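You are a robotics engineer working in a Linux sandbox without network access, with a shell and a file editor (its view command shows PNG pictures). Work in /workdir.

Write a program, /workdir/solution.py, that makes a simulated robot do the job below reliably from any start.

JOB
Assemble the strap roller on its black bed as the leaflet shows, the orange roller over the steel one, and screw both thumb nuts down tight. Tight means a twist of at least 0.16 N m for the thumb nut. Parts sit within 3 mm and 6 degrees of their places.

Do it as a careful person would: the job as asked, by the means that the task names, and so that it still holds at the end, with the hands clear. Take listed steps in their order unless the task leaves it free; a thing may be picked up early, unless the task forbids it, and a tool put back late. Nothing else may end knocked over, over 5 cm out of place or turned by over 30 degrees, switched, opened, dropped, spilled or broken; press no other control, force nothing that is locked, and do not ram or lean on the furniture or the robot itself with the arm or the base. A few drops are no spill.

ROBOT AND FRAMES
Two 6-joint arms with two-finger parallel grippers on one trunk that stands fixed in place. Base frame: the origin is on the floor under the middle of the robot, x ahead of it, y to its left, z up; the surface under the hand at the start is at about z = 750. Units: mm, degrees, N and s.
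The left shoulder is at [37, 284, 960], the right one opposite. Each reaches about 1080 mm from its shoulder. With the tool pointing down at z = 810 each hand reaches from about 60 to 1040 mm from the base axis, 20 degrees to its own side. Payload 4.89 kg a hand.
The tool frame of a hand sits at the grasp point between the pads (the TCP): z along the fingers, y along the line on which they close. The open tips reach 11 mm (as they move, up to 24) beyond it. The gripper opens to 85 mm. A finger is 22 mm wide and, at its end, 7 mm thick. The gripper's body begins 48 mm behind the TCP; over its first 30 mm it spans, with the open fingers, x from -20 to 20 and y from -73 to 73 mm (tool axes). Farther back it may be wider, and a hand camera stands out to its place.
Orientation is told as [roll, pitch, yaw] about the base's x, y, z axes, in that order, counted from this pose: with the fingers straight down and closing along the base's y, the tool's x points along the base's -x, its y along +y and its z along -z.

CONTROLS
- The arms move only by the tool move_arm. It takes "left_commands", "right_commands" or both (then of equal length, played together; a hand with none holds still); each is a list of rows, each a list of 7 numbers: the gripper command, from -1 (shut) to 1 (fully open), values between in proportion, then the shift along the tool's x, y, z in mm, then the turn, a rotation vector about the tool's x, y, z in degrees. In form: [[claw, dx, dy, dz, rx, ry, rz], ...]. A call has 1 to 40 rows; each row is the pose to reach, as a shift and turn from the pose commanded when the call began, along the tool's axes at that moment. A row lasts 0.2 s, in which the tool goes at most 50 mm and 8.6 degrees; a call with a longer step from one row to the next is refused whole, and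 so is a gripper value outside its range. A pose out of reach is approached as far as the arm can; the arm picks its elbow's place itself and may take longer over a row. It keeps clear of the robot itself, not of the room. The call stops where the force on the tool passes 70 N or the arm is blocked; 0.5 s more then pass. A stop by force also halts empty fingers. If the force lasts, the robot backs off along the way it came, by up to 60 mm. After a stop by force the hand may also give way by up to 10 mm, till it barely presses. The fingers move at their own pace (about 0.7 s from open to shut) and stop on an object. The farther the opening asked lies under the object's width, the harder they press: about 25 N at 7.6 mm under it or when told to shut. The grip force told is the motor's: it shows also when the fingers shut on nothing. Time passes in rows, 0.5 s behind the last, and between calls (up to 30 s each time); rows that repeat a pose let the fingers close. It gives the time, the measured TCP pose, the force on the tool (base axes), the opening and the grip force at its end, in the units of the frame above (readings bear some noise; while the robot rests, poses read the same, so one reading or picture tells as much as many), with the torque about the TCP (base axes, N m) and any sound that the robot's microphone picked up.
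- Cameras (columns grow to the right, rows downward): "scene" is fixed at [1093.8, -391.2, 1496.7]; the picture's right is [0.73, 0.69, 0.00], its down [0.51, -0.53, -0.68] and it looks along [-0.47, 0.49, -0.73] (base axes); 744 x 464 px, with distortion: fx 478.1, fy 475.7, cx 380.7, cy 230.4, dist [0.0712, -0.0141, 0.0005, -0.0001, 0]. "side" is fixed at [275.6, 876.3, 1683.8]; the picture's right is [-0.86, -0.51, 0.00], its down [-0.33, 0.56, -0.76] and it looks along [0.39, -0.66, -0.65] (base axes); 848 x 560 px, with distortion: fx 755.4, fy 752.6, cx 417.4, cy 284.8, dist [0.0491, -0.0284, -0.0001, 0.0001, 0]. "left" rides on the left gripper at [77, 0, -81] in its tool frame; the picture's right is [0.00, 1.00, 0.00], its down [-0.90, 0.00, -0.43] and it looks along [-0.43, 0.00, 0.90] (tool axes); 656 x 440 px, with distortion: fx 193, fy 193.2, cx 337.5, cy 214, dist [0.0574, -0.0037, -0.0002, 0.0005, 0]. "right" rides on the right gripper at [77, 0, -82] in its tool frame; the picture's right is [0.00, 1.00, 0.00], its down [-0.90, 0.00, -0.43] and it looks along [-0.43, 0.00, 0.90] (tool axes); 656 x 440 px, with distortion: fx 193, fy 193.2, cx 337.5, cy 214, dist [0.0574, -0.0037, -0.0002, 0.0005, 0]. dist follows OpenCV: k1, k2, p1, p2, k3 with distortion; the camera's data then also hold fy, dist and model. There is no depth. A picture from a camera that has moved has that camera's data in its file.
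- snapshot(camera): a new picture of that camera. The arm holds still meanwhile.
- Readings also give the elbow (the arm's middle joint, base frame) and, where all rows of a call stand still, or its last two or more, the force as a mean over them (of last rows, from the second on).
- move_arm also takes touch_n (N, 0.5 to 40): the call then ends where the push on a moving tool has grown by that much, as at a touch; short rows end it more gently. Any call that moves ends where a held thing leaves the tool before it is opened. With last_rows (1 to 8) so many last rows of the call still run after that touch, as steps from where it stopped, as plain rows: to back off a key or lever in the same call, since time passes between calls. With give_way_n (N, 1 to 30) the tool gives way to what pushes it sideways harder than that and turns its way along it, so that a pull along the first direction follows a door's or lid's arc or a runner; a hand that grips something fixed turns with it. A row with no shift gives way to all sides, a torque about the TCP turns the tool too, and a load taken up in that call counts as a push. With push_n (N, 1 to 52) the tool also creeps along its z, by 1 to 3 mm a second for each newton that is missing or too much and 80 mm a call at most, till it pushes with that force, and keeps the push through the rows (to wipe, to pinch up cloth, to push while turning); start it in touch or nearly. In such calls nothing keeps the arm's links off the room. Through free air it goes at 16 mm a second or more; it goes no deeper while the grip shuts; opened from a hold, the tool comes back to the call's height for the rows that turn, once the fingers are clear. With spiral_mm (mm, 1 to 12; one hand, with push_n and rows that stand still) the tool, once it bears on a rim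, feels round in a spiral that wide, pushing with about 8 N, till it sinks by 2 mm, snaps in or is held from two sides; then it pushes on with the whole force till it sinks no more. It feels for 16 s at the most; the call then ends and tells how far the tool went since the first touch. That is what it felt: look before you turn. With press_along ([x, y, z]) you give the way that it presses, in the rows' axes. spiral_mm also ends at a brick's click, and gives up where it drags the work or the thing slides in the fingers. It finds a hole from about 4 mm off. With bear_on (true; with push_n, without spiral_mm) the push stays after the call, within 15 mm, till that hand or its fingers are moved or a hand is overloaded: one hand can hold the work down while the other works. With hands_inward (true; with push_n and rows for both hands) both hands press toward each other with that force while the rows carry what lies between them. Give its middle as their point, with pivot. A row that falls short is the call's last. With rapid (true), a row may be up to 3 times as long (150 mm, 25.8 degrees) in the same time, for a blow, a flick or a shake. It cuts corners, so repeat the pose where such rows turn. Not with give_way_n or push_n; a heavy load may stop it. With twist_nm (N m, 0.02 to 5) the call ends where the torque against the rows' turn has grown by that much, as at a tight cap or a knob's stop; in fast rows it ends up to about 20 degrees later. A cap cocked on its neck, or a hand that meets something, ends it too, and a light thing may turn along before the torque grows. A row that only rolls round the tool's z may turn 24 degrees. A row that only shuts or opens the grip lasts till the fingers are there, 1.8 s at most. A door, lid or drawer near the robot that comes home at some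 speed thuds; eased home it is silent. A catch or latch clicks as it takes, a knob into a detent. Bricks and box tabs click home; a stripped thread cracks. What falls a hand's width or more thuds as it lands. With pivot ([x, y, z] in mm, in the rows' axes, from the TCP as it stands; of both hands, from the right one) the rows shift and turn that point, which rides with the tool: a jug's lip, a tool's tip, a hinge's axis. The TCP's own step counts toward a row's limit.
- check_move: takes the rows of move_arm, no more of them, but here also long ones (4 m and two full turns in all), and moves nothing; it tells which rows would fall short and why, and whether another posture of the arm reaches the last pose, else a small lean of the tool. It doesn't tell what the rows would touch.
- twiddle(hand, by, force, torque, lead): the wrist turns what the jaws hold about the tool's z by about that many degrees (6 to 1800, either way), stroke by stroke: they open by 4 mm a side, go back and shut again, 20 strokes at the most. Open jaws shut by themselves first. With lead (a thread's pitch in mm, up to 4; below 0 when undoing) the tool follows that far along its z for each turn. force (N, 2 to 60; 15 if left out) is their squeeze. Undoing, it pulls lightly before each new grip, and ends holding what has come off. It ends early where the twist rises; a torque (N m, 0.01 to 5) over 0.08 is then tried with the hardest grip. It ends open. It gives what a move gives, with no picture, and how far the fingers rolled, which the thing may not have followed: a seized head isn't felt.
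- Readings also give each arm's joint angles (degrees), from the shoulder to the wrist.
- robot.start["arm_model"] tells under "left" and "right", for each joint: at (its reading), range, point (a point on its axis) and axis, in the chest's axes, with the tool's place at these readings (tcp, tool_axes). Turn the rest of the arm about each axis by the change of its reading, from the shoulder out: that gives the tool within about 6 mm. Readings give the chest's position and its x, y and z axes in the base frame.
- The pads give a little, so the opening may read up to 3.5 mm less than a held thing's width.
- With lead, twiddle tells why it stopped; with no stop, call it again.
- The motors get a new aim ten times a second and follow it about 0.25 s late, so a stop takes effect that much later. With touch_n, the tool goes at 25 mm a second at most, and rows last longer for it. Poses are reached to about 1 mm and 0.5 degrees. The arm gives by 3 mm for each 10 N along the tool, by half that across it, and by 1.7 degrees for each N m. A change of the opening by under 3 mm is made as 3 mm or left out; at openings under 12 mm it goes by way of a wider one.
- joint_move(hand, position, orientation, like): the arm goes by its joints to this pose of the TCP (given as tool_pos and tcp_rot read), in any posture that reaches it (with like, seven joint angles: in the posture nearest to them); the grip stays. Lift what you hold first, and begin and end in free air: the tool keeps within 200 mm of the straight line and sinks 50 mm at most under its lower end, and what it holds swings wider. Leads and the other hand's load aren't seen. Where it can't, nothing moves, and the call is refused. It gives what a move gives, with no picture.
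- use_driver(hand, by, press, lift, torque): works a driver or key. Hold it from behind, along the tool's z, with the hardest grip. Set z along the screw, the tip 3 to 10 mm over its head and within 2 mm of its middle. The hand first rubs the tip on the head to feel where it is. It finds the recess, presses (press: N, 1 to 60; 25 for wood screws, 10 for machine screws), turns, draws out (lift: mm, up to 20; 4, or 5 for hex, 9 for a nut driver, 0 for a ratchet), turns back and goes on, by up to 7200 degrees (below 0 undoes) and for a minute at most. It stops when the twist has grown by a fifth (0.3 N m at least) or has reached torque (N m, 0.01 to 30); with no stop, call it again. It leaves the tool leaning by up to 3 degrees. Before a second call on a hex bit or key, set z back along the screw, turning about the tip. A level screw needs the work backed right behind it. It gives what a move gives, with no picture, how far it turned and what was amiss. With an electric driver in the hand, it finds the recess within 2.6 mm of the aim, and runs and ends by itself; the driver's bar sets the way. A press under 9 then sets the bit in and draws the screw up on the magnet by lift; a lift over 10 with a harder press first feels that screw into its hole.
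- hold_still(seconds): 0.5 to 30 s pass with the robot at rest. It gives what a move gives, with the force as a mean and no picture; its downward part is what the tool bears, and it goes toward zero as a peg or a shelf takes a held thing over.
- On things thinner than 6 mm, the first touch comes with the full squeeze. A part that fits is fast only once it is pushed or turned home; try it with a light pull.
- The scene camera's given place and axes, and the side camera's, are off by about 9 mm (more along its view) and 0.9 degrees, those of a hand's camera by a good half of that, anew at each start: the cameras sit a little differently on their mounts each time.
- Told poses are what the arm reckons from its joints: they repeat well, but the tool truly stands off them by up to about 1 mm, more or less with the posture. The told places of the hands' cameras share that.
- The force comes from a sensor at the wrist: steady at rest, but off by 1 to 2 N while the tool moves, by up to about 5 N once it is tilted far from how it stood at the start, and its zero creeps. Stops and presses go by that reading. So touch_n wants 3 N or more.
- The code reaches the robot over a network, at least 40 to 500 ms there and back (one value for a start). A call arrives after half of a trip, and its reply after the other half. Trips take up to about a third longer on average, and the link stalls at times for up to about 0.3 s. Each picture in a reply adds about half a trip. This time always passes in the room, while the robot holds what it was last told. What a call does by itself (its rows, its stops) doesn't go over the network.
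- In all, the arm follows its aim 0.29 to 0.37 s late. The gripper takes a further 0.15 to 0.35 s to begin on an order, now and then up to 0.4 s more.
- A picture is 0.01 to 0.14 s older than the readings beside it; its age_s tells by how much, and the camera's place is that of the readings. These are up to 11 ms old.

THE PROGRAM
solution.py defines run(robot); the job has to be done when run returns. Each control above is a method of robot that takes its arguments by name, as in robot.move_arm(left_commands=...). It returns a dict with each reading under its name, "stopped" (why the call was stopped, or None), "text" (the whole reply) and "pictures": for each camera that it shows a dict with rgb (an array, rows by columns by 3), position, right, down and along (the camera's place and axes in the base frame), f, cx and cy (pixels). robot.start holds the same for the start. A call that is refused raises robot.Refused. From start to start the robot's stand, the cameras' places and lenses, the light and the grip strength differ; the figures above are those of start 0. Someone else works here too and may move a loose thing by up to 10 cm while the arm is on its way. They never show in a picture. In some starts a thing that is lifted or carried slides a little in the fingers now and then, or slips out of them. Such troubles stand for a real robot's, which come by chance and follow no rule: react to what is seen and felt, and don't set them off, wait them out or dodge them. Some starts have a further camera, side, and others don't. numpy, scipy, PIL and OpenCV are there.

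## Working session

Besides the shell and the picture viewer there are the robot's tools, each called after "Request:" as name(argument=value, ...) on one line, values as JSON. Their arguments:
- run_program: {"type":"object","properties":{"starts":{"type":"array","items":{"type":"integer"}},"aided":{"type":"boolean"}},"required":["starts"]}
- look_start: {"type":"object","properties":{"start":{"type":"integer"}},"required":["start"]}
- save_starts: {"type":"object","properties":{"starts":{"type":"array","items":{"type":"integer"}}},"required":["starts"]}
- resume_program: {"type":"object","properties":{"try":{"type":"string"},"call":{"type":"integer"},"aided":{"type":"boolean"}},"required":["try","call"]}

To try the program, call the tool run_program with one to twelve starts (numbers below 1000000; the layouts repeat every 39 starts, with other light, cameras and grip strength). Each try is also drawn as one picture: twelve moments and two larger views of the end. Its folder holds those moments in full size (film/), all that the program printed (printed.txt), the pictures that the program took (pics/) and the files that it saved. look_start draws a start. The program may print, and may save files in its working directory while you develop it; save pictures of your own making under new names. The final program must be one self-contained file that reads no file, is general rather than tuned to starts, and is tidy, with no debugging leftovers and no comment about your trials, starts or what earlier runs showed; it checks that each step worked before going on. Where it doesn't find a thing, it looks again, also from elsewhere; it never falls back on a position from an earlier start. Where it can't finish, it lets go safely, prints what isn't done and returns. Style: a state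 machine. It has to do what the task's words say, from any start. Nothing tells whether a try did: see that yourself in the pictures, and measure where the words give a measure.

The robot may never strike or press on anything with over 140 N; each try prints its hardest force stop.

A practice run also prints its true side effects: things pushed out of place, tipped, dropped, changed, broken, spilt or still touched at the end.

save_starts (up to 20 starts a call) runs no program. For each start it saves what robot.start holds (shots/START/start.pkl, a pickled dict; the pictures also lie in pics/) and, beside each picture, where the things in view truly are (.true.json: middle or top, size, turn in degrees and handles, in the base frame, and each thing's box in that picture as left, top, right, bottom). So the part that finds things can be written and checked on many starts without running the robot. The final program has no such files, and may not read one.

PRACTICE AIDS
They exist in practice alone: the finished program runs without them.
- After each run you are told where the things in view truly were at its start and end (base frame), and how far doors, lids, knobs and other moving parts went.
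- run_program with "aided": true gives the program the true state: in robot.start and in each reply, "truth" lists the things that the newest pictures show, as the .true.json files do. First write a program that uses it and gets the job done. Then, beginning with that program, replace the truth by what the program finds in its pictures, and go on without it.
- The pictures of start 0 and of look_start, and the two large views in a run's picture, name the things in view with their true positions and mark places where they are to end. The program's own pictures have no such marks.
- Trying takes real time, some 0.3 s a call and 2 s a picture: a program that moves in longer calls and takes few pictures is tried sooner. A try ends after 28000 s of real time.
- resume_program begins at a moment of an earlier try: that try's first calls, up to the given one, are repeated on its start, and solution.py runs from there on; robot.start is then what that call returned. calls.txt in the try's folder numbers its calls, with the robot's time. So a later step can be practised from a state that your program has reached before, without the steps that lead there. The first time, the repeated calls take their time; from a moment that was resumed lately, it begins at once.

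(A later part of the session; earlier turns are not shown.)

```bash
cd /workdir && cat src/p4_hand.py src/p5_plan.py
```

```text
# ---------------------------------------------------------------- moving

REACH_MARGIN = 4.0
WRIST_LIMIT = 166.0
LEAN_LIMIT = 65.0


class Trouble(Exception):
    """A step did not go as planned."""


def shifted(place, shift):
    place = place.copy()
    place[..., :3, 3] += shift
    return place


def raised(place, height):
    return shifted(place, np.multiply.outer(height, Z))


def backed(tool, distance):
    return tool @ pose(-distance * Z)


def lean_of(place, up=1):
    """The angle between a pose's z and the vertical."""
    return np.degrees(np.arccos(np.clip(up * place[..., 2, 2], -1, 1)))


class Hand:
    """One arm: its geometry, its camera's mount and its commands."""

    def __init__(self, robot, name):
        self.robot, self.name = robot, name
        self.side = 1 if name == "left" else -1
        model, chest = robot.start["arm_model"][name], np.array(robot.start["chest position"])
        self.shoulder = chest + model["point"][0]
        self.read(robot.start)
        self.aim, self.asked = self.tool, FULL_OPENING
        self.told_mount = inverse(self.tool) @ camera_pose(robot.start["pictures"][name])
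        self.mount_error = np.zeros(6)
        self.held = None

    @property
    def mount(self):
        return self.told_mount @ nudged(np.eye(4), self.mount_error)

    @property
    def downward(self):
        return (-self.aim[2, :3]).tolist()

    def read(self, reply):
        turn = Rotation.from_euler("xyz", reply[self.name + "_tcp_rot"], degrees=True).as_matrix()
        self.tool = pose(reply[self.name + "_tool_pos"], turn @ DOWN)
        self.opening = reply[self.name + "_opening"]
        self.force = np.array(reply[self.name + "_wrist_force"])
        self.torque = np.array(reply[self.name + "_ft_torque"])
        self.reply = reply

    def wrist(self, tool):
        """Where the hand's and the forearm's ends of the wrist are, and the arm's sideways axis."""
        near = tool[..., :3, 3] - HAND_LENGTH * tool[..., :3, 2]
        x, y, _ = np.moveaxis(near - self.shoulder, -1, 0)
        heading = np.arctan2(y, x) + self.side * np.arcsin(np.minimum(1.0, SIDE_OFFSET / np.hypot(x, y)))
        sideways = np.stack([-np.sin(heading), np.cos(heading), 0 * heading], -1)
        return near, near - WRIST_OFFSET * unit(np.cross(tool[..., :3, 2], sideways)), sideways

    def reach(self, tool):
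        """How much farther the arm could stretch at this pose, and how far its last joint is turned."""
        near, far, sideways = self.wrist(tool)
        span = far - self.shoulder
        stretch = np.sqrt((span ** 2).sum(-1) - (span * sideways).sum(-1) ** 2)
        x, y = (((far - near) * tool[..., :3, k]).sum(-1) for k in (0, 1))
        return UPPER_ARM + FOREARM - stretch, np.degrees(np.arctan2(y, x))

    def reaches(self, tool, margin=REACH_MARGIN):
        spare, roll = self.reach(tool)
        return (spare >= margin) & (np.abs(roll) <= WRIST_LIMIT) & (lean_of(tool, -1) < LEAN_LIMIT)

    def inward(self, tool):
        return unit((self.shoulder - self.wrist(tool)[1]) * [1, 1, 0])

    def within_reach(self, tool):
        """The pose, drawn toward the shoulder as far as the arm's length demands."""
        for _ in range(3):
            tool = shifted(tool, self.inward(tool) * max(0.0, REACH_MARGIN - self.reach(tool)[0]))
        return tool

    def body(self, tool, opening):
        """The gripper, and where it leans far also the wrist."""
        gripper = hand_body(round(opening)).at(tool)
        if lean_of(tool, -1) < 20:
            return gripper
        near, far, sideways = self.wrist(tool)
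        ahead = unit(near - far)
        return Boxes.join([gripper, Boxes([beam(near, far, sideways, 45, 45), beam(
            far - 55 * self.side * sideways, far + 180 * self.side * sideways, ahead, 50, 50)])])

    def between(self, start, goal):
        """A function that gives the poses along a straight move; the wrist turns the way that its limits allow."""
        swings, spins = [], []
        for tool in (start, goal):
            axis = np.cross(-Z, tool[:3, 2])
            swings.append(unit(axis) * lean_of(tool, -1))
            upright = about(swings[-1], -1) @ tool[:3, :3] @ DOWN
            spins.append(np.degrees(np.arctan2(upright[1, 0], upright[0, 0])))
        rolled = self.reach(goal)[1] - self.reach(start)[1]
        spins[1] += 360 * np.round((rolled - spins[1] + spins[0]) / 360)

        def at(share):
            swing, spin, place = ((1 - share) * a + share * b for a, b in (swings, spins, (start[:3, 3], goal[:3, 3])))
            return pose(place, about(swing, 1) @ about(Z, spin) @ DOWN)

        return at, np.linalg.norm(goal[:3, 3] - start[:3, 3]), np.hypot(np.linalg.norm(swings[1] - swings[0]), spins[1] - spins[0])

    def rows(self, tools):
        """The poses as commands, with turns that run on past a half turn."""
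        rows, before = [], np.zeros(3)
        for tool in tools:
            step = inverse(self.aim) @ tool
            turn = np.degrees(rotvec(step[:3, :3]))
            before = turn - 360 * unit(turn) * (np.linalg.norm(turn - before) > 180)
            rows.append(np.r_[2 * self.asked / FULL_OPENING - 1, step[:3, 3], before].tolist())
        return rows

    def play(self, tools, opening=None, **options):
        """Runs the poses as rows, and returns why the move was stopped, if it was."""
        self.asked = self.asked if opening is None else min(max(opening, 0.0), FULL_OPENING)
        for first in range(0, len(tools), 40):
            chunk = tools[first:first + 40]
            self.read(self.robot.move_arm(**{self.name + "_commands": self.rows(chunk)}, **options))
            stopped = self.reply["stopped"]
            self.aim = self.tool if "push_n" in options else self.aim_after([self.aim, *chunk], stopped)
            self.check_grip()
            if stopped:
                return stopped
        return None

    def aim_after(self, way, stopped):
        """The pose that stands commanded after a move along the way."""
        if stopped and "on the row's line" in stopped:
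            line = [nudged(a, share * difference(b, a)) for a, b in zip(way, way[1:]) for share in np.linspace(0, 1, 20)]
            return min(line, key=lambda tool: np.linalg.norm(difference(tool, self.tool) * [1, 1, 1, 60, 60, 60]))
        lag = difference(self.tool, way[-1])
        astray = np.linalg.norm(lag[:3]) > 1.2 + 0.35 * np.linalg.norm(self.force) or np.linalg.norm(lag[3:]) > 0.02
        return self.tool if stopped or astray else way[-1]

    def check_grip(self):
        left = "left the tool" in (self.reply["stopped"] or "")
        if self.held and (left or self.opening < min(jaw.width for jaw in self.held.kind.jaws) - 4):
            self.held.go_missing()
            raise Trouble("the part has left the fingers")

    def follow(self, way, step=None, opening=None, **options):
        """Moves through the poses in straight lines, by a step in each row, and slower at the ends and corners."""
        way, step = [self.aim, *way], step or (22.0 if self.held else 42.0)
        legs = [self.between(start, goal) for start, goal in zip(way, way[1:])]
        marks = np.cumsum([0] + [max(length / step, angle / 6.8, 1e-3) for _, length, angle in legs])
        headings = unit(np.diff([tool[:3, 3] for tool in way], axis=0))
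        corners = marks[np.r_[True, (headings[1:] * headings[:-1]).sum(1) < 0.6, True]]
        tools, done = [], 0.0
        while done < marks[-1]:
            done = min(marks[-1], done + min(1.0, max(0.35, 6 / step) + 0.5 * np.abs(corners - done).min()))
            leg = np.searchsorted(marks, done) - 1
            tools.append(legs[leg][0]((done - marks[leg]) / (marks[leg + 1] - marks[leg])))
        return self.play(tools, opening, **options)

    def settle(self, goal):
        """Goes to a pose nearby, and makes up for what a load or friction holds the arm back."""
        self.follow([goal], 8.0)
        error = difference(goal, self.tool)
        if np.linalg.norm(error[:3]) > 0.7:
            self.play([nudged(self.aim, error)] * 2)

    def roll(self, angle, step, advance=0.0, **options):
        """Turns the hand about its own axis, and advances along it."""
        shares = np.linspace(0, 1, 1 + int(np.ceil(abs(angle) / step + 1e-6)))[1:]
        return self.play([self.aim @ pose(share * advance * Z, about(Z, share * angle)) for share in shares], **options)

    def tighten(self, angle, torque):
        """Screws in what is between the fingers, by the angle at most, and tells whether it took the torque."""
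        self.read(self.robot.twiddle(hand=self.name, by=angle, lead=PITCH, torque=torque))
        self.aim, self.asked = self.tool, self.opening
        return "rose to the torque asked" in (self.reply["stopped"] or "")

    def set_fingers(self, opening):
        self.play([self.aim] * 2, opening)

    def rest(self):
        self.read(self.robot.hold_still(seconds=0.5))
        self.check_grip()

    def look(self):
        self.rest()
        return View(self, self.robot.snapshot(camera=self.name)["pictures"][self.name])


# ---------------------------------------------------------------- planning

APPROACH = 55.0      # the fingers come and go along this much of the tool's axis
LIFT = 25.0          # a part leaves its rest, and comes to it, along this much of the vertical
SLACK = 5.0          # the fingers open at least this much wider than a part
LEAST_GAP = 0.3
RELAY_COST = 6.0
TIPPING_COST = 18.0


@dataclass(eq=False)
class Transfer:
    """One pick and place. The grip is the tool's pose in the part's frame; the target is its seat or a rest."""
    hand: Hand
    grip: np.ndarray
    width: float
    source: np.ndarray
    target: np.ndarray
    to_seat: bool
    cost: float


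def corners_of(body):
    return (body.middle[:, None] + (SIGNS * body.half[:, None]) @ body.axes.transpose(0, 2, 1)).reshape(-1, 3)


def grip_at(jaw, angle, sign, tip):
    """The tool's pose in the part's frame, leaning about the closing axis, with the middle of the tips at a point."""
    z = about(jaw.axis, angle) @ (X if jaw.axis[2] else -Z)
    return pose(tip - z * tip_length(jaw.width), np.column_stack([np.cross(sign * jaw.axis, z), sign * jaw.axis, z]))


def preferred_tips(kind, jaw):
    """(lean, point of the tips, cost) of the grips that serve to mount a part."""
    for angle, (i, point), (j, past) in product((*np.arange(-180, 180, 7.5), -3, 3), enumerate(jaw.points), enumerate(jaw.passes)):
        if abs(angle) <= kind.swing:
            yield angle, point + past * grip_at(jaw, angle, 1, 0)[:3, 2], 1.2 * kind.jaws.index(jaw) + 0.8 * ((i + 1) // 2 + j)


def makeshift_tips(kind, jaw):
    """The same of all further grips that get enough of the faces between the pads to move a part that lies badly."""
    middle, _, half = jaw.between
    half = half * (1 - jaw.axis)
    face = middle + half * np.array(list(product(np.linspace(-0.9, 0.9, 10), repeat=3)))
    area, stride = 4 * half[half > 0].prod(), max(4.5, half.max() / 3.5)
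    for angle in range(-180, 180, 15) if kind.swing == 180 else ():
        x, _, z = grip_at(jaw, angle, 1, 0)[:3, :3].T
        for aside, depth in product(np.arange(-3, 4) * stride, (5, 9, 14, 22)):
            under = np.abs(face @ x - middle @ x - aside) < 11
            tip = (face[under] @ z).min(initial=99) + depth
            held = face[under & (face @ z < tip)]
            if area * len(held) / len(face) > min(110, 0.45 * area):
                lever = np.linalg.norm((held.mean(0) - kind.shape.core) * (1 - jaw.axis))
                yield angle, x * (middle @ x + aside) + z * tip, 3 + (lever / 15) ** 2 + 150 * len(face) / area / len(held)


@lru_cache(maxsize=None)
def grips_for(kind, tips):
    """Ways to hold a part: (tool's pose in the part's frame, width, cost)."""
    grips = []
    for jaw in kind.jaws:
        for angle, tip, cost in tips(kind, jaw):
            tools = [grip_at(jaw, angle, sign, tip) for sign in (1, -1)]
            grips += [(tool, jaw.width, cost) for tool in tools if hand_body(jaw.width + 4).at(tool).gap(kind.shape.body, 2.0) > 1]
    return grips


def way_out(hand, tool):
    return [hand.within_reach(backed(tool, distance)) for distance in (APPROACH / 2, APPROACH)]


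def clearance(hand, tool, width, lift, obstacles, slack=SLACK):
    """The least room around the hand as it comes and goes, with and without the part. Room below counts for more."""
    gap = hand.body(raised(tool, 1.5), width + slack).gap(obstacles, 10.0)
    if gap < LEAST_GAP:
        return gap
    stations = [*((raised(tool, height), width) for height in np.linspace(0, lift, 3)),
                *((place, width + slack) for place in way_out(hand, tool))]
    return min(gap, *(hand.body(raised(place, 1.5), opening).gap(obstacles, 10.0) for place, opening in stations))


def tightness_cost(gap):
    return np.where(gap < LEAST_GAP, np.inf, 3.0 * ramp(gap, 9, 1) ** 2 + 4.0 * ramp(gap, 2, 0))


def posture_costs(hand, places, lifts, tools, rows, columns):
    """What grips at places, both given by their numbers, cost the arm in lean, turn and stretch."""
    costs = np.full(len(rows), np.inf)
    upright = -(places[rows, 2, :3] * tools[columns, :3, 2]).sum(1) > np.cos(np.radians(LEAN_LIMIT))
    poses = places[rows[upright]] @ tools[columns[upright]]
    spare, roll = hand.reach(poses)
    spare = np.minimum(spare, hand.reach(raised(poses, lifts[rows[upright]]))[0])
    cost = (lean_of(poses, -1) / 22) ** 2 + (roll / 120) ** 2 + 1.5 * ramp(spare, 30, 0) ** 2
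    costs[upright] = np.where((spare < REACH_MARGIN) | (np.abs(roll) > WRIST_LIMIT - 8), np.inf, cost)
    return costs


def rising_above(level, obstacles):
    tall = corners_of(obstacles)[:, 2].reshape(-1, 8).max(1) > level + 2
    return Boxes.of(obstacles.middle[tall], obstacles.axes[tall], obstacles.half[tall])


def free_spots(board, obstacles, near):
    """A few spots of the board with room around them, near the given points; the best comes first."""
    spots = apply(board, grid(np.add(BOARD_X, (25, -25)), np.add(BOARD_Y, (25, -25)), 12))
    above = rising_above(board[2, 3], obstacles)
    room = np.array([Boxes([(spot + 30 * Z, LEVEL, (0, 0, 30))]).gap(above, 50.0) for spot in spots])
    merit = room - 0.06 * sum(np.linalg.norm(spots - point, axis=1) for point in near) - 0.1 * spots[:, 0]
    taken = []
    for spot in spots[np.argsort(-merit)]:
        if len(taken) < 6 and all(np.linalg.norm(spot - other) > 40 for other in taken):
            taken.append(spot)
    return taken


def resting_places(kind, ways, spots, board, obstacles):
    """Poses in which a part has room to be set down on spots of the board, in one of the given ways."""
    places, above = [], rising_above(board[2, 3], obstacles)
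    for spot, (turn, height, _), heading in product(spots, ways, range(0, 360, 30)):
        place = pose(spot + height * Z, about(Z, heading) @ board[:3, :3] @ turn)
        body = kind.shape.body.at(place)
        corners = apply(inverse(board), corners_of(body))
        if within(corners, BOARD_X, BOARD_Y).all() and corners[:, 2].min() < 1 and body.gap(above, 10.0) > 8:
            places.append(place)
    return places


def cheapest_chain(costs, first, sources, rests, ends):
    """The cheapest (place, grip) pairs that lead from a source over up to two rests to an end, and their cost."""
    reached = first if first is not None else costs[sources].min(0)
    history, best = [], (np.inf, 0, 0)
    for relays in range(3 if len(rests) else 1):
        total = reached + costs[ends].min(0)
        best = min(best, (total.min(), relays, total.argmin()))
        if relays == 2 or not len(rests) or best[0] < reached.min() + RELAY_COST:
            break
        put = reached + costs[rests]
        taken = put.min(1)[:, None] + costs[rests] + RELAY_COST
        history.append((put.argmin(1), taken.argmin(0)))
        reached = taken.min(0)
    cost, relays, grip = best
    chain = [(ends[costs[ends, grip].argmin()], grip)]
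    for put_with, taken_from in reversed(history[:relays]):
        rest = taken_from[grip]
        chain += [(rests[rest], grip), (rests[rest], put_with[rest])]
        grip = put_with[rest]
    if first is None:
        chain.append((sources[costs[sources, grip].argmin()], grip))
    return cost, chain[::-1]


def floor_costs(kind, places, grips):
    """What it costs the hand to keep off the surface on which the part rests, at each place with each grip."""
    outlines = np.array([apply(tool, corners_of(hand_body(width + SLACK))) for _, tool, width, _ in grips], np.float32)
    ups, which = np.unique(places[:, 2, :3].round(2), axis=0, return_inverse=True)
    gaps = [(outlines @ up.astype(np.float32)).min(1) - (kind.shape.points @ up).min() + 1.5 for up in ups]
    return tightness_cost(np.reshape(gaps, (len(ups), len(grips))))[which.ravel()]


def best_transfer(part, step, seat, hands, obstacles, lift, stops=(), slants=()):
    """The first transfer of the best way to the part's seat, by way of the given stops or of tipping it at a slant."""
    kind, place = part.kind, part.place()
    alike = [pose(turn=turn) for turn in kind.alike]
    groups = [[place @ turn for turn in alike], stops, slants, [seat @ turn for turn in alike]]
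    places = np.array([p for group in groups for p in group])
    sources, rests, brinks, seats = np.split(np.arange(len(places)), np.cumsum([len(group) for group in groups])[:3])
    ends = np.r_[brinks, seats]
    lifts = np.repeat([lift, LIFT, LIFT, step.entry + 8], [len(group) for group in groups])
    grips = [(hand, *grip) for hand in hands for grip in grips_for(kind, preferred_tips)]
    if part.holder:
        grips.insert(0, (part.holder, inverse(part.pose), round(part.holder.opening), 0.0))
    mounting = len(grips)
    grips += [(hand, *grip) for hand in hands if stops for grip in grips_for(kind, makeshift_tips)]
    tools = np.array([tool for _, tool, _, _ in grips])
    floor = np.zeros((len(places), len(grips)), np.float32)
    floor[seats, mounting:] = np.inf
    for group in (rests, brinks):
        floor[group] = floor_costs(kind, places[group], grips)
    costs = np.zeros_like(floor) + np.float32([cost / 2 for *_, cost in grips])
    for hand in hands:
        wanted = np.isfinite(floor) & np.array([grip[0] is hand for grip in grips])
        costs[wanted] += posture_costs(hand, places, lifts, tools, *np.nonzero(wanted))
    costs[brinks] += TIPPING_COST
    if kind is NUT:
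        leans = lean_of(seat @ tools, -1)
        costs[seats] += np.where(leans < 5, leans, np.inf)
    first = np.r_[0.0, np.full(len(grips) - 1, np.inf)] if part.holder else None
    total, checked = costs + floor, np.zeros(costs.shape, bool)
    for batch in range(400):
        cost, chain = cheapest_chain(total, first, sources, rests, ends)
        if cost == np.inf:
            break
        if all(checked[link] for link in chain):
            hand, tool, width, _ = grips[chain[0][1]]
            source, target = (place, chain[0][0]) if part.holder else (places[chain[0][0]], chain[1][0])
            return Transfer(hand, tool, width, source, places[target], target in seats, cost)
        for link in [link for link in chain if not checked[link]]:
            rows = next((group for group in (sources, brinks, seats) if link[0] in group), np.array(link[:1]))
            waiting = np.where(checked[rows], np.inf, total[rows])
            cheapest = np.unravel_index(np.argsort(waiting, None)[:min(batch, np.isfinite(waiting).sum())], waiting.shape)
            for row, column in {link, *zip(rows[cheapest[0]], cheapest[1])}:
                hand, tool, width, _ = grips[column]
                gap = clearance(hand, places[row] @ tool, width, lifts[row], obstacles)
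                total[row, column], checked[row, column] = costs[row, column] + tightness_cost(gap), True
    return None


def plan_transfer(part, step, seat, hands, board, obstacles, lift=LIFT):
    """How to move a part next, from where it lies or is held: to its seat, or to a rest for a new grip. None if no way."""
    direct = best_transfer(part, step, seat, hands, obstacles, lift)
    if direct and direct.cost < RELAY_COST + 2:
        return direct
    kind, spots = part.kind, free_spots(board, obstacles, (part.place()[:3, 3], seat[:3, 3]))
    stops, slants = (resting_places(kind, ways, spots, board, obstacles) for ways in (kind.rests, kind.brinks))
    return best_transfer(part, step, seat, hands, obstacles, lift, stops, slants) or direct


def roomy_shifts(part, board, obstacles):
    """Level shifts that gain a part room and do not take it over the board's edge; the best comes first."""
    points, middle = apply(part.place(), 0.9 * part.kind.shape.points[::4]), part.place()[:3, 3]
    around = rising_above(points[:, 2].min() + 2, obstacles)

    def merit(shift):
        stations = np.linspace(0 * shift, shift, 2 + int(np.linalg.norm(shift) / 8))
        rooms = around.distance((points + stations[:, None]).reshape(-1, 3)).reshape(len(stations), -1)
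        on_board = within(apply(inverse(board), middle + np.outer((0, 1), shift + 10 * unit(shift))), BOARD_X, BOARD_Y)
        clashes = (rooms == 0).sum(1)
        return (np.minimum(rooms[-1], 35).mean() - 0.025 * np.linalg.norm(shift) - 0.01 * shift[0]
                - 3 * (clashes.max() - clashes[0]) - 20 * (on_board[0] and not on_board[1]))

    shifts = [length * about(Z, angle) @ X for length, angle in product((30, 60, 100, 150, 200, 250), range(0, 360, 15))]
    return sorted(shifts, key=merit, reverse=True)


def plan_drag(part, hands, board, obstacles):
    """A hand, a pose of its shut fingers on top of a part, and a shift that gains the part room. None if no way."""
    place, shape = part.place(), part.kind.shape
    for shift, lean, ahead in product(roomy_shifts(part, board, obstacles)[:6], range(0, 45, 10), (0, 0.85)):
        eye = apply(place, ahead * np.sign(place[:3, 1] @ shift) * shape.points[:, 1].max() * Y) + 200 * Z
        top = eye - shape.body.at(place).first_hit(eye, [eye - Z]).clip(0, 200)[0] * Z
        sides = range(0, 360 if lean else 1, 45)
        for aside, side, heading, hand in product((0 * X, X, -X, Y, -Y), sides, (0, 45, -45, 90, -90, 135, -135), hands):
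            turn = about(about(Z, side) @ X, lean) @ about(Z, heading) @ DOWN
            tool = pose(top + 6 * aside - tip_length(0) * turn[:, 2], turn)
            way = [shifted(tool, share * shift + height * Z) for height, share in product((3, LIFT), np.linspace(0, 1, 6))]
            if hand.reaches(np.array(way)).all() and all(hand.body(station, 0).gap(obstacles, 5.0) > 2 for station in way):
                return hand, tool, shift
    return None


def hump(values):
    """The least profile above the values that rises once and falls once, a little wider than they are."""
    wide = np.maximum.reduce([values, np.r_[values[1:], values[-1]], np.r_[values[0], values[:-1]]])
    return np.minimum(np.maximum.accumulate(wide), np.maximum.accumulate(wide[::-1])[::-1])


def plan_route(hand, goal, opening, obstacles):
    """Poses that lead to the goal over the obstacles and within reach; a part in the fingers stays low."""
    start, part = hand.aim, hand.held
    at, length, angle = hand.between(start, goal)
    line = np.array([at(share) for share in np.linspace(0, 1, 2 + int(max(length / 15, angle / 8)))])
    inward = hand.inward(line)
    lowest = min(start[2, 3], goal[2, 3])
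    heights = np.full(len(line), lowest) if part else line[:, 2, 3].copy()
    draws, room = np.zeros(len(line)), 12.0 if part else 18.0

    @lru_cache(maxsize=None)
    def fault(k, height, draw):
        tool = shifted(line[k], (height - line[k, 2, 3]) * Z + draw * inward[k])
        if hand.reach(tool)[0] < REACH_MARGIN - 0.5:
            return 0.0, 6.0
        body = Boxes.join([hand.body(tool, opening)] + ([part.kind.shape.body.at(part.place(tool))] if part else []))
        return 8.0 * (body.gap(obstacles, room) < room), 0.0

    for _ in range(80):
        way = list(zip(range(len(line)), hump(heights), hump(draws)))
        faults = np.array([fault(*station) for station in way])
        if not faults.any():
            return [shifted(line[k], (height - line[k, 2, 3]) * Z + draw * inward[k]) for k, height, draw in way] + [goal]
        heights = np.where(faults[:, 0], hump(heights) + faults[:, 0], heights)
        draws = np.where(faults[:, 1], hump(draws) + faults[:, 1], draws)
    raise Trouble("no free way leads there")


def vantage(hand, point, distance, heading, tilt, obstacles):
    """A free pose, as near to the wish as the arm allows, from which the hand's camera sees the point; or None."""
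    axis = np.cross(unit((point - hand.shoulder) * [1, 1, 0]), Z)
    for lean, farther in sorted(product(range(0, 50, 4), range(0, 160, 20)), key=lambda wish: wish[0] * 4 + wish[1]):
        turn = about(axis, lean) @ about(Z, heading) @ about(Y, -tilt) @ DOWN
        tool = pose(point - turn @ apply(hand.mount, (distance + farther) * unit([0, -0.12, 1])), turn)
        if hand.reaches(tool, 10.0) and hand.body(tool, FULL_OPENING).gap(obstacles) > 22:
            return tool
    return None
```

```bash
cd /workdir && cat src/p6_room.py
```

```text
# ---------------------------------------------------------------- the workplace

BED_SPREAD = np.array([8, 8, 1.0, 0.001, 0.001, 0.05])
SLIDING = np.array([3, 3, 0.15, 0.001, 0.001, 0.03])
IN_ITS_SEAT = np.array([0.4, 0.4, 0.2, 0.004, 0.004, 0.02])
IN_THE_FINGERS = np.array([0.8, 0.7, 1.5, 0.008, 0.03, 0.015])


def heading_of(place):
    return np.degrees(np.arctan2(place[1, 0], place[0, 0]))


class Room:
    """What is known of the workplace, and the ways to find out more."""

    def __init__(self, robot):
        self.hands = [Hand(robot, "left"), Hand(robot, "right")]
        self.bed, self.board = Thing(BED), Thing(BOARD)
        self.parts = [Thing(step.kind) for step in dict.fromkeys(STEPS)]
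        self.things = [self.bed, self.board, *self.parts]
        self.level = TABLE_Z + BOARD_THICK

    def obstacles(self, but=None):
        return bodies(thing for thing in self.things if thing is not but)

    def unexplored(self):
        """The obstacles, and a layer over the whole workplace in which a missing part may stand."""
        layer = Boxes([block((-400, 400), (-700, 500), (-BOARD_THICK, 75))])
        return Boxes.join([self.obstacles()] + ([] if self.board.pose is None else [layer.at(self.board.pose)]))

    def go(self, hand, goal, opening=None, obstacles=None):
        obstacles = self.obstacles() if obstacles is None else obstacles
        if hand.follow(plan_route(hand, goal, max(hand.opening, opening or 0), obstacles), opening=opening):
            raise Trouble(f"the {hand.name} hand was stopped on its way")

    def park(self, hand):
        place = pose([430, 380 * hand.side, 1100], DOWN)
        if np.linalg.norm(hand.tool[:3, 3] - place[:3, 3]) > 30:
            self.go(hand, place, obstacles=self.unexplored())

    def travel(self, hand, goal, opening=None, obstacles=None):
        self.park(self.hands[hand is self.hands[0]])
        self.go(hand, goal, opening, obstacles)

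    def hand_for(self, point):
        return max(self.hands, key=lambda hand: (hand.held is not None, hand.reach(pose(point, DOWN))[0]))

    def view_of(self, hand, point, distance, heading=0.0, tilt=0.0):
        goal = vantage(hand, point, distance, heading, tilt, self.unexplored())
        if goal is None:
            raise Trouble("there is no place to look from")
        self.travel(hand, goal, None if hand.held else FULL_OPENING, self.unexplored())
        return hand.look()

    def levelled(self, place):
        return pose([*place[:2, 3], self.level], about(Z, heading_of(place)))

    def bed_in(self, view, spots, headings):
        places = candidates(BED, [view], [], spots, [(about(Z, heading), 0 * Z) for heading in headings], 5)
        return best_pose(self.bed, places, [view], self.things, ON_A_SURFACE * [1, 1, 10, 1, 1, 1])

    def find_bed(self):
        """Looks from above at one stretch of the table after the other, until the bed shows clearly."""
        for (x, y), spread in zip(((600, 80), (600, -120), (620, 260), (520, 0)), (30, 30, 30, 180)):
            hand = self.hand_for([x, y, self.level])
            self.travel(hand, pose([x, y, self.level + 270], about(Y, -15) @ DOWN))
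            spots = grid((x + 20, x + 420), (y - 300, y + 300), 4) + self.level * Z
            score, place = self.bed_in(hand.look(), spots, np.arange(-spread, spread, 3))
            if score > SURE:
                self.bed.pose = self.levelled(place)
                return
        raise Trouble("the bed is not in sight")

    def calibrate(self):
        """Looks at the bed from all sides, and finds its pose and the cameras' mounts that agree with all views."""
        views, self.board.pose = [], self.bed.pose
        for hand in self.hands:
            matched = 0
            for heading, tilt in ((0, 25), (90, 0), (0, -8), (-90, 0), (45, 15), (-45, 15), (110, 10), (-110, 10)):
                view = self.view_of(hand, apply(self.bed.pose, [0, 0, 45]), 240, heading, tilt)
                spots = apply(self.bed.pose, grid((-24, 24), (-24, 24), 2))
                score, place = self.bed_in(view, spots, heading_of(self.bed.pose) + np.arange(-3, 4))
                if score > SURE:
                    view.fix = difference(self.bed.pose @ inverse(place) @ view.tool, view.told)
                    views.append(view)
                    matched += 1
                    fit(views, self.things, {self.bed: BED_SPREAD}, FINE[:3], calibrate=True)
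                if matched == 4:
                    break
            else:
                raise Trouble(f"the {hand.name} camera does not show the bed well enough")
        self.board.pose = self.bed.pose
        fit(views, self.things, {self.bed: BED_SPREAD, self.board: BED_SPREAD}, calibrate=True)
        return views

    def spots(self, xs, ys):
        """Places in a range of the board's frame, each on the surface that lies there: bed, board or table."""
        local = grid(xs, ys, 2.5)
        local[:, 2] = np.where(within(local, BOARD_X, BOARD_Y), 0, -BOARD_THICK)
        spots = apply(self.board.pose, local)
        spots[within(apply(inverse(self.bed.pose), spots), BED_X, BED_Y), 2] += BED_TOP
        return spots

    def at_rest(self, part, views, spots, rests):
        """The best pose, with its evidence, in which a missing part may rest flat on one of the spots."""
        known = [t for t in self.things if t.pose is not None and t.holder is None and t is not self.board]
        places = candidates(part.kind, views, known, spots, resting_turns(part.kind, rests, self.board.pose), 10)
        places = [place for place in places if part.kind.shape.body.at(place).gap(bodies(known), 1.0) > -4]
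        return best_pose(part, places, views, self.things, ON_A_SURFACE)

    def at_a_slant(self, part, views, xs, ys):
        """The same at any slant and height in a range of the board's frame, where it touches something."""
        known = [t for t in self.things if t.pose is not None and t.holder is None]
        spots = np.concatenate([grid(xs, ys, 4) + height * Z for height in range(-20, 180, 4)])
        places = SlantSearch(part.kind, views, known).climb(apply(self.board.pose, spots))
        places = [place for place in places if -5 < part.kind.shape.body.at(place).gap(bodies(known)) < 6]
        return best_pose(part, distinct(part.kind, places, 10, 4.0), views, self.things, ANY_WAY / 3)

    def locate(self, part, views, point, reach, guesses):
        """The best pose of a missing part around a point, with its evidence. Plain poses are preferred."""
        xs, ys = ((middle - reach, middle + reach) for middle in apply(inverse(self.board.pose), point)[:2])
        plain = max(self.at_rest(part, views, self.spots(xs, ys), part.kind.rests),
                    best_pose(part, guesses, views, self.things, ANY_WAY / 3), key=lambda result: result[0])
        slanting = self.at_a_slant(part, views, xs, ys)
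        return slanting if slanting[0] > plain[0] + 0.05 else plain

    def find_parts(self, views):
        """Looks along the board, finds the parts on it, and refines the calibration with them."""
        scans = []
        for y in np.linspace(BOARD_Y[1] - 60, BOARD_Y[0] + 60, 5):
            point = apply(self.board.pose, [0, y, 10])
            scans.append(self.view_of(self.hand_for(point), point, 230))
        spots = self.spots(BOARD_X, BOARD_Y)
        for part in sorted(self.parts, key=lambda part: part.kind.colour == "grey"):
            score, place = self.at_rest(part, scans, spots, part.kind.rests[:1])
            part.pose = place if score > part.kind.sure else None
        free = {part: ON_A_SURFACE for part in self.parts if part.pose is not None}
        fit(views + scans, self.things, {self.bed: BED_SPREAD / 3, self.board: BED_SPREAD / 3, **free}, calibrate=True)
        self.level = self.board.pose[2, 3]

    def track_bed(self, view):
        """Follows the bed, which is loose, in a new picture, and tells whether it shows there."""
        score, place = best_pose(self.bed, [self.levelled(self.bed.pose)], [view], self.things, SLIDING)
        for reach, step, turn in ((20, 2, 8), (120, 3, 40)):
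            if score < SURE:
                spots = apply(self.levelled(self.bed.pose), grid((-reach, reach), (-reach, reach), step))
                _, place = self.bed_in(view, spots, heading_of(self.bed.pose) + np.arange(-turn, turn + 1, 2))
                if place is not None:
                    score, place = best_pose(self.bed, [self.levelled(place)], [view], self.things, SLIDING)
        if score > SURE:
            self.bed.pose = place
        return score > SURE

    def look_for_bed(self, hand):
        """Follows the bed from higher up and from other sides."""
        point = apply(self.bed.pose, [0, 0, 45])
        if not any(self.track_bed(self.view_of(hand, point, 320, heading)) for heading in (0, 70, -70)):
            raise Trouble("the bed is not where it was")

    def confirm(self, part, view, spread=ON_A_SURFACE, margin=0.0):
        """Refines a part's pose in a new picture; where it does not show there, it counts as missing."""
        places = [part.pose @ pose(turn=about(Z, spin)) for spin in ((0, 10, 20) if part.kind is NUT else (0,))]
        score, place = best_pose(part, places, [view], self.things, spread)
        if score > part.kind.sure + margin:
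            part.pose = place
        elif not part.vouched:
            part.go_missing()

    def review(self, view):
        """Loose parts that a picture should show clearly, and does not, count as missing. Tells whether any do."""
        near = [part for part in self.parts if part.pose is not None and part.step is None and not part.vouched
                and np.linalg.norm(part.pose[:3, 3] - view.camera[:3, 3]) < 260 and view.showing(part, self.things)[1] > 0.8]
        gone = [part for part in near if best_pose(part, [part.pose], [view], self.things, ON_A_SURFACE / 3)[0] < ABSENT]
        for part in gone:
            part.go_missing()
        return bool(gone)

    def search(self, part, guesses):
        """Looks for a missing part, first around where it was, then along the board and the table."""
        last = self.bed.pose if part.last_seen is None else part.last_seen
        was_at_rest = part.last_seen is not None and part.kind.shape.body.at(last).gap(self.obstacles()) < 3
        if was_at_rest and self.look_closer(part, last, 45, [], guesses):
            return True
        x, y, _ = apply(inverse(self.board.pose), last[:3, 3])
        others = sorted(product((0, -150), range(250, -551, -160)), key=lambda c: np.hypot(c[0] - x, c[1] - y) - c[0])
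        for x, y in [(np.clip(x, -200, 40), y), *others]:
            point = apply(self.board.pose, [x, y, 10])
            hand = self.hand_for(point)
            views = [self.view_of(hand, point, 250, heading, tilt) for heading, tilt in ((-70, 0), (0, 20), (70, 0))]
            score, place = self.locate(part, views, point, 130, guesses)
            if score > LIKELY and self.look_closer(part, place, 25, views, guesses):
                return True
        return False

    def look_closer(self, part, place, reach, views, guesses):
        """Looks from near by and from several sides at where a missing part may be, and tells whether it is found."""
        point, hand = place[:3, 3], self.hand_for(place[:3, 3])
        obstacles = Boxes.join([self.unexplored(), part.kind.shape.body.at(place)])
        for heading, tilt in ((100, 10), (0, 20), (-100, 10)):
            goal = vantage(hand, point, 170, heading, tilt, obstacles)
            if goal is not None:
                self.travel(hand, goal, FULL_OPENING, obstacles)
                views = [*views, hand.look()]
        score, place = self.locate(part, views, point, reach, guesses) if len(views) > 1 else (0.0, None)
        if score > part.kind.sure:
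            part.pose, part.vouched = place, part.last_seen is not None and mismatch(part.kind, place, part.last_seen) < 4
        return part.pose is not None

    def measure_held(self, view):
        """Finds how the part sits in the fingers, where it may have slid down or swung, and tells whether it shows."""
        part, tool = view.hand.held, view.tool
        expected, pads = part.place(tool), apply(tool, (tip_length(view.opening) - 8) * Z)
        spots = np.array([pads + x * tool[:3, 0] - z * Z for x in range(-3, 4) for z in np.arange(-4, 26.1)])
        swings = [about(tool[:3, 1], angle) for angle in range(-60, 61, 3)]
        turns = [(swing @ expected[:3, :3], swing @ (expected[:3, 3] - pads)) for swing in swings]
        places = [inverse(tool) @ place for place in candidates(part.kind, [view], [], spots, turns, 3)]
        score, place = best_pose(part, [part.pose], [view], self.things, IN_THE_FINGERS)
        other_score, other = best_pose(part, places, [view], self.things, IN_THE_FINGERS)
        if other_score > score + (0.06 if score < SURE + 0.05 else 0.3):
            score, place = other_score, other
        if score > LIKELY:
            part.pose = place
        return score > LIKELY
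```

```bash
cd /workdir && cat src/p7_job.py
```

```text
# ---------------------------------------------------------------- the job

TOUCH = 5.0          # N
TIGHTENING = 0.26    # N m
SEATED = 4.5         # a part that hangs on a rim or a pin lies twice as far off its seat, or more
SPIRALS = 2          # searches by feel before the part is lifted and measured anew
PATIENCE = 20        # plans and troubles in one step before the job is given up


class Job:
    """The state machine. Each state is a method that returns the next."""

    def __init__(self, robot):
        self.robot, self.room, self.todo = robot, Room(robot), list(STEPS)
        self.part = self.transfer = None
        self.sought = set()
        self.surveyed = self.tight = False
        self.tries = self.spirals = self.setbacks = 0

    def run(self):
        state = self.survey
        while state and self.tries < PATIENCE + 5:
            try:
                state = state()
            except (Trouble, self.robot.Refused) as trouble:
                print(f"{self.step.name}: {trouble}")
                self.tries += 1
                state = self.recover
        print("Not done: " + ", ".join(step.name for step in dict.fromkeys(self.todo)) if self.todo else "Done.")

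    @property
    def step(self):
        return (self.todo or STEPS[-1:])[0]

    @property
    def hand(self):
        return self.transfer.hand

    def cheeks(self):
        return [part for part in self.room.parts if any(part.step is CHEEK_STEPS[side] for side in self.step.slots)]

    @property
    def seat(self):
        """The step's seat, shifted by the play of the cheeks whose slots lead to it."""
        mouth = [0, -11, 37]
        shifts = [apply(cheek.pose, mouth) - apply(cheek.step.seat, mouth) for cheek in self.cheeks()] or [np.zeros(3)]
        return self.room.bed.pose @ shifted(self.step.seat, np.mean(shifts, 0) * [1, 1, 0])

    @property
    def entry(self):
        """How far above its target the part first meets something."""
        return self.step.entry if self.transfer.to_seat else 0.0

    @property
    def height(self):
        """How far above its target the hand has the part."""
        return apply(self.hand.tool, inverse(self.transfer.grip)[:3, 3])[2] - self.transfer.target[2, 3]

    @property
    def threaded(self):
        return self.part.kind is NUT and self.transfer.to_seat

    def above_target(self, height):
        return raised(self.transfer.target @ self.transfer.grip, height)

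    def offset_of(self, part):
        """How far a part is beside its seat, and how far above it."""
        offset = part.place()[:3, 3] - self.seat[:3, 3]
        return np.linalg.norm(offset[:2]), offset[2]

    def lift_for(self, part):
        """How far a part has to rise to come free: a part in or near its seat must leave its guides."""
        beside, above = self.offset_of(part)
        return max(LIFT, self.step.entry + 8 - max(above, 0)) if beside < 15 else LIFT

    def plan(self, part):
        room = self.room
        return plan_transfer(part, self.step, self.seat, room.hands, room.board.pose, room.obstacles(part), self.lift_for(part))

    def slack_at(self, tool):
        """The widest opening beyond the part's width that leaves the hand as much room as it can have."""
        gaps = {slack: min(6.0, clearance(self.hand, tool, self.transfer.width, 0, self.room.obstacles(self.part), slack))
                for slack in (SLACK, 10.0, 16.0)}
        return max(slack for slack, gap in gaps.items() if gap >= gaps[SLACK] - 0.5)

    def reach_in(self, tool):
        """Moves the open fingers along their way in, as far as the given pose."""
        hand = self.hand
        way = [place for place in way_out(hand, tool) if apply(inverse(hand.tool), place[:3, 3])[2] > 10]
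        hand.follow([*way, tool], 4.0, touch_n=TOUCH)
        if np.linalg.norm(hand.tool[:3, 3] - tool[:3, 3]) > 3:
            raise Trouble("the fingers met something on their way in")

    def accept(self):
        """Ends the step if the part was seen in its seat, and tells whether it was."""
        part, seat = self.part, self.seat
        if part.pose is None or part.kind is not self.step.kind:
            return False
        if part.kind is NUT:
            seated = self.tight and np.hypot(*self.offset_of(part)) < SEATED
        else:
            seated = mismatch(part.kind, part.pose, seat) < SEATED
            part.pose = nearest_alike(part.kind, seat, part.pose[:3, :3]) if seated else part.pose
        if seated:
            part.hand_over(base=self.room.bed)
            part.step, self.tries, self.tight = self.todo.pop(0), 0, False
        return seated

    # The states

    def survey(self):
        self.room.find_bed()
        self.room.find_parts(self.room.calibrate())
        self.surveyed = True
        return self.choose

    def choose(self):
        """Decides what comes next: to search for a missing part, or to fetch the one that the leaflet asks for."""
        parts, step = self.room.parts, self.step
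        self.transfer, self.tries = None, self.tries + 1
        if not self.todo or self.tries > PATIENCE:
            return self.finish
        for self.part in parts:
            if self.part.step is step:
                self.part.hand_over()
                self.part.step = None
            if self.part.pose is None and (self.part.kind is step.kind or self.part not in self.sought):
                return self.search
        loose = [part for part in parts if part.kind is step.kind and part.step is None]
        for self.part in sorted(loose, key=lambda part: self.offset_of(part)[0]):
            self.transfer = self.plan(self.part)
            if self.transfer:
                return self.approach
        return self.drag

    def drag(self):
        """Draws a part that offers no useful grip into the open, with the shut fingers on its top."""
        room, part = self.room, self.part
        plan, obstacles = plan_drag(part, room.hands, room.board.pose, room.obstacles(part)), room.obstacles()
        part.go_missing()
        if plan is None:
            raise Trouble("the fingers cannot get at the part")
        hand, tool, shift = plan
        room.travel(hand, raised(tool, LIFT), 0.0, obstacles)
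        if hand.follow([raised(tool, -6)], 2.5, touch_n=TOUCH):
            hand.follow([shifted(hand.aim, shift)], 3.0, push_n=7.0, press_along=hand.downward)
        hand.follow([hand.within_reach(raised(hand.aim, 50))], 12.0)
        return self.choose

    def search(self):
        due = self.part.kind is self.step.kind
        heights = [0.0, self.step.last_rim, THREAD_START, self.step.entry] if due else []
        if self.room.search(self.part, [raised(self.seat, height) for height in heights]):
            self.accept()
        elif self.part in self.sought:
            print(f"{self.step.name}: the part is nowhere to be seen")
            return self.finish
        else:
            self.sought.add(self.part)
        return self.choose

    def approach(self):
        """Goes to the start of the way in, and makes sure from there that the part lies where it is thought to."""
        room, hand, part, transfer = self.room, self.hand, self.part, self.transfer
        tool = transfer.source @ transfer.grip
        room.travel(hand, way_out(hand, tool)[-1], transfer.width + self.slack_at(tool))
        view = hand.look()
        room.confirm(part, view)
        if room.review(view) or part.pose is None or mismatch(part.kind, part.pose, transfer.source) > 5:
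            return self.choose
        part.pose = transfer.source = nearest_alike(part.kind, part.pose, transfer.source[:3, :3])
        hand.follow(way_out(hand, transfer.source @ transfer.grip)[-1:], 8.0)
        return self.make_room

    def make_room(self):
        """Where the leaflet overhangs the way in, the back of a finger eases it aside by a few millimetres."""
        hand, tool, opening = self.hand, self.transfer.source @ self.transfer.grip, self.hand.asked
        edge = LEAFLET_EDGE.at(self.room.board.pose)
        back = next(back for back in range(99) if hand.body(backed(tool, back), opening).gap(edge) > 1.5)
        if back > 2:
            beside = backed(tool, back)
            self.reach_in(beside)
            hand.set_fingers(opening + 12)
            hand.follow([beside @ pose(6.5 * Y * np.sign(tool[:3, 1] @ self.room.board.pose[:3, 0])), beside], 2.0)
            hand.set_fingers(opening)
        return self.grasp

    def grasp(self):
        """Takes the part and lifts it. A nut that is on its stud already stays there."""
        hand, part, transfer = self.hand, self.part, self.transfer
        self.reach_in(transfer.source @ transfer.grip)
        hand.set_fingers(0.0)
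        if not -3.5 < hand.opening - transfer.width < 2:
            raise Trouble("the fingers did not close on the part")
        lift, (beside, above) = self.lift_for(part), self.offset_of(part)
        self.setbacks = 0
        part.hand_over(hand)
        part.pose[1, 3] = inverse(transfer.grip)[1, 3]
        if self.threaded and beside < SEATED and above < THREAD_START + 3:
            transfer.grip, transfer.target = inverse(part.pose), raised(part.place(), -above)
            return self.lower
        if hand.follow([raised(hand.aim, lift)], 5.0, touch_n=15.0):
            part.hand_over()
            raise Trouble("the part is stuck")
        return self.carry

    def carry(self):
        """Brings the part beside its target, so that the camera sees both."""
        hand, part, obstacles = self.hand, self.part, self.room.obstacles()
        body = Boxes.join([hand_body(round(hand.opening)), part.kind.shape.body.at(part.pose)])
        for higher, aside in product((16, 36, 56), (40, 20, 0)):
            above = self.above_target(self.entry + higher)
            tool = hand.within_reach(shifted(above, -aside * unit(above[:3, 0] * [1, 1, 0])))
            way = [shifted(above, share * (tool - above)[:3, 3]) for share in np.linspace(1, 0, 6)]
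            gaps = [body.at(station).gap(obstacles) for station in way]
            edges = apply(part.place(tool), part.kind.shape.points[::5])
            if gaps[0] > 6 and min(gaps) > min(5, gaps[-1] - 1) and not obstacles.hides(apply(tool, hand.mount[:3, 3]), edges, 3.0).any():
                break
        self.room.travel(hand, tool)
        return self.align

    def align(self):
        """Measures the part and its target in one picture, and holds the part right above the target."""
        room, hand, part, transfer = self.room, self.hand, self.part, self.transfer
        view = hand.look()
        if not room.measure_held(view):
            room.go(hand, shifted(hand.aim, 30 * Z + 40 * hand.inward(hand.aim)))
            view = hand.look()
            if not room.measure_held(view):
                return self.set_down
        if mismatch(part.kind, inverse(transfer.grip), part.pose) > 4:
            return self.replan
        if transfer.to_seat:
            if not room.track_bed(view):
                room.look_for_bed(hand)
                return self.replan
            fit([view], room.things, {room.bed: SLIDING / 3, **{cheek: IN_ITS_SEAT for cheek in self.cheeks()}})
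            if mismatch(part.kind, self.seat, transfer.target) > 10:
                return self.replan
            transfer.target = nearest_alike(part.kind, self.seat, transfer.target[:3, :3])
        transfer.grip, self.spirals = inverse(part.pose), 0
        level = max(self.entry + 14, self.height)
        hand.follow([hand.within_reach(self.above_target(level)), self.above_target(self.entry + 4)], 10.0)
        hand.settle(self.above_target(self.entry + 4))
        return self.lower

    def replan(self):
        """Plans anew for a part that has shifted in the fingers, or for a bed that has moved."""
        self.tries += 1
        transfer = self.plan(self.part) if self.tries <= PATIENCE else None
        if transfer is None:
            return self.set_down
        self.transfer = transfer
        return self.carry

    def lower(self):
        """Lowers the part by touch, for as long as it makes way."""
        start, bottom = self.height, THREAD_START if self.threaded else 0.0
        self.hand.follow([raised(self.hand.aim, -max(start - bottom + 4, 2.0))], 1.8, touch_n=TOUCH)
        if bottom + 2 < self.height < start - 2:
            return self.lower
        if self.transfer.to_seat and self.height > self.step.last_rim - 3:
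            return self.feel
        if self.transfer.to_seat and self.height < -2.2:
            raise Trouble("the part has swung in the fingers")
        return self.run_down if self.threaded else self.release

    def feel(self):
        """Feels for the opening when the part bears on a rim, and sets the part straight again."""
        hand = self.hand
        if self.spirals == SPIRALS:
            raise Trouble("the part does not go in")
        self.spirals += 1
        hand.play([hand.aim] * 2, push_n=9.0, spiral_mm=1.0 + self.spirals, press_along=hand.downward)
        straight = self.above_target(self.height + 1.0)
        straight[:2, 3] += (self.part.place() - self.transfer.target)[:2, 3] / 2
        hand.follow([straight], 8.0)
        return self.lower

    def run_down(self):
        """Spins the nut down to a little above its seat, in strokes as long as the wrist allows."""
        hand = self.hand
        self.part.hand_over()
        to_go = (min(self.height, THREAD_START) - 2.0) / PITCH * 360
        while True:
            stroke = 30 * (max(0.0, min(to_go, WRIST_LIMIT + hand.reach(hand.aim)[1])) // 30)
            to_go = 0.0 if hand.roll(stroke, 23.5, stroke / 360 * PITCH, twist_nm=0.12) else to_go - stroke
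            hand.set_fingers(self.transfer.width + 9)
            hand.roll(30 * np.ceil((hand.reach(hand.aim)[1] - (WRIST_LIMIT if to_go >= 30 else 0)) / 30), 23.5)
            if to_go < 30:
                return self.tighten
            hand.set_fingers(0.0)

    def tighten(self):
        """Turns the nut until it takes the torque. It counts as tight only if it does so down at its seat."""
        took_torque = self.hand.tighten(min(1800.0, 720 + max(self.height, 0.0) / PITCH * 360), TIGHTENING)
        self.tight = took_torque and self.height < SEATED
        self.part.pose = raised(self.transfer.target, 0.0 if self.tight else max(self.height, 0.0))
        return self.release

    def release(self):
        hand = self.hand
        self.part.hand_over()
        hand.set_fingers(self.transfer.width + min(10.0, self.slack_at(hand.tool)))
        hand.follow(way_out(hand, hand.aim), 12.0)
        if self.transfer.to_seat:
            return self.check
        self.part.go_missing()
        return self.choose

    def check(self):
        """Looks at the part that was let go; it counts as mounted only where it is seen in its seat."""
        room, part, view = self.room, self.part, self.hand.look()
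        room.track_bed(view)
        room.confirm(part, view, ANY_WAY / 6, 0.1)
        if self.accept():
            fit([view], room.things, {part: IN_ITS_SEAT})
        elif part.pose is not None:
            raise Trouble("the part is not home")
        return self.choose

    def recover(self):
        """Takes the hand out of its tight spot. A part that was let go, or that fails twice in one grip, is taken anew."""
        if not self.surveyed:
            return self.survey if self.tries < 3 else self.finish
        if self.transfer is None:
            return self.choose
        hand, part = self.hand, self.part
        if hand.held:
            self.setbacks += 1
            hand.follow([hand.within_reach(raised(hand.aim, self.lift_for(part)))], 5.0, touch_n=15.0)
            return self.carry if self.setbacks < 2 and self.tries <= PATIENCE else self.set_down
        if part.pose is not None and part.step is None:
            part.go_missing()
        opening, self.transfer = max(hand.opening, self.transfer.width + SLACK), None
        hand.set_fingers(opening)
        hand.follow(way_out(hand, hand.aim), 12.0)
        return self.choose

    def set_down(self):
        """Puts the part on a free spot of the board, just as it hangs in the fingers."""
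        room, hand, part, transfer = self.room, self.hand, self.part, self.transfer
        turn = part.place()[:3, :3]
        transfer.grip, transfer.to_seat = inverse(part.pose), False
        for spot in free_spots(room.board.pose, room.obstacles(), [hand.tool[:3, 3]]):
            transfer.target = pose(spot - (part.kind.shape.points @ turn[2]).min() * Z, turn)
            if hand.reaches(self.above_target(LIFT)):
                room.travel(hand, self.above_target(LIFT))
                break
        hand.follow([raised(hand.aim, -self.height - 10)], 2.5, touch_n=TOUCH)
        return self.release

    def finish(self):
        for hand in self.room.hands:
            self.room.park(hand)


def run(robot):
    Job(robot).run()
```

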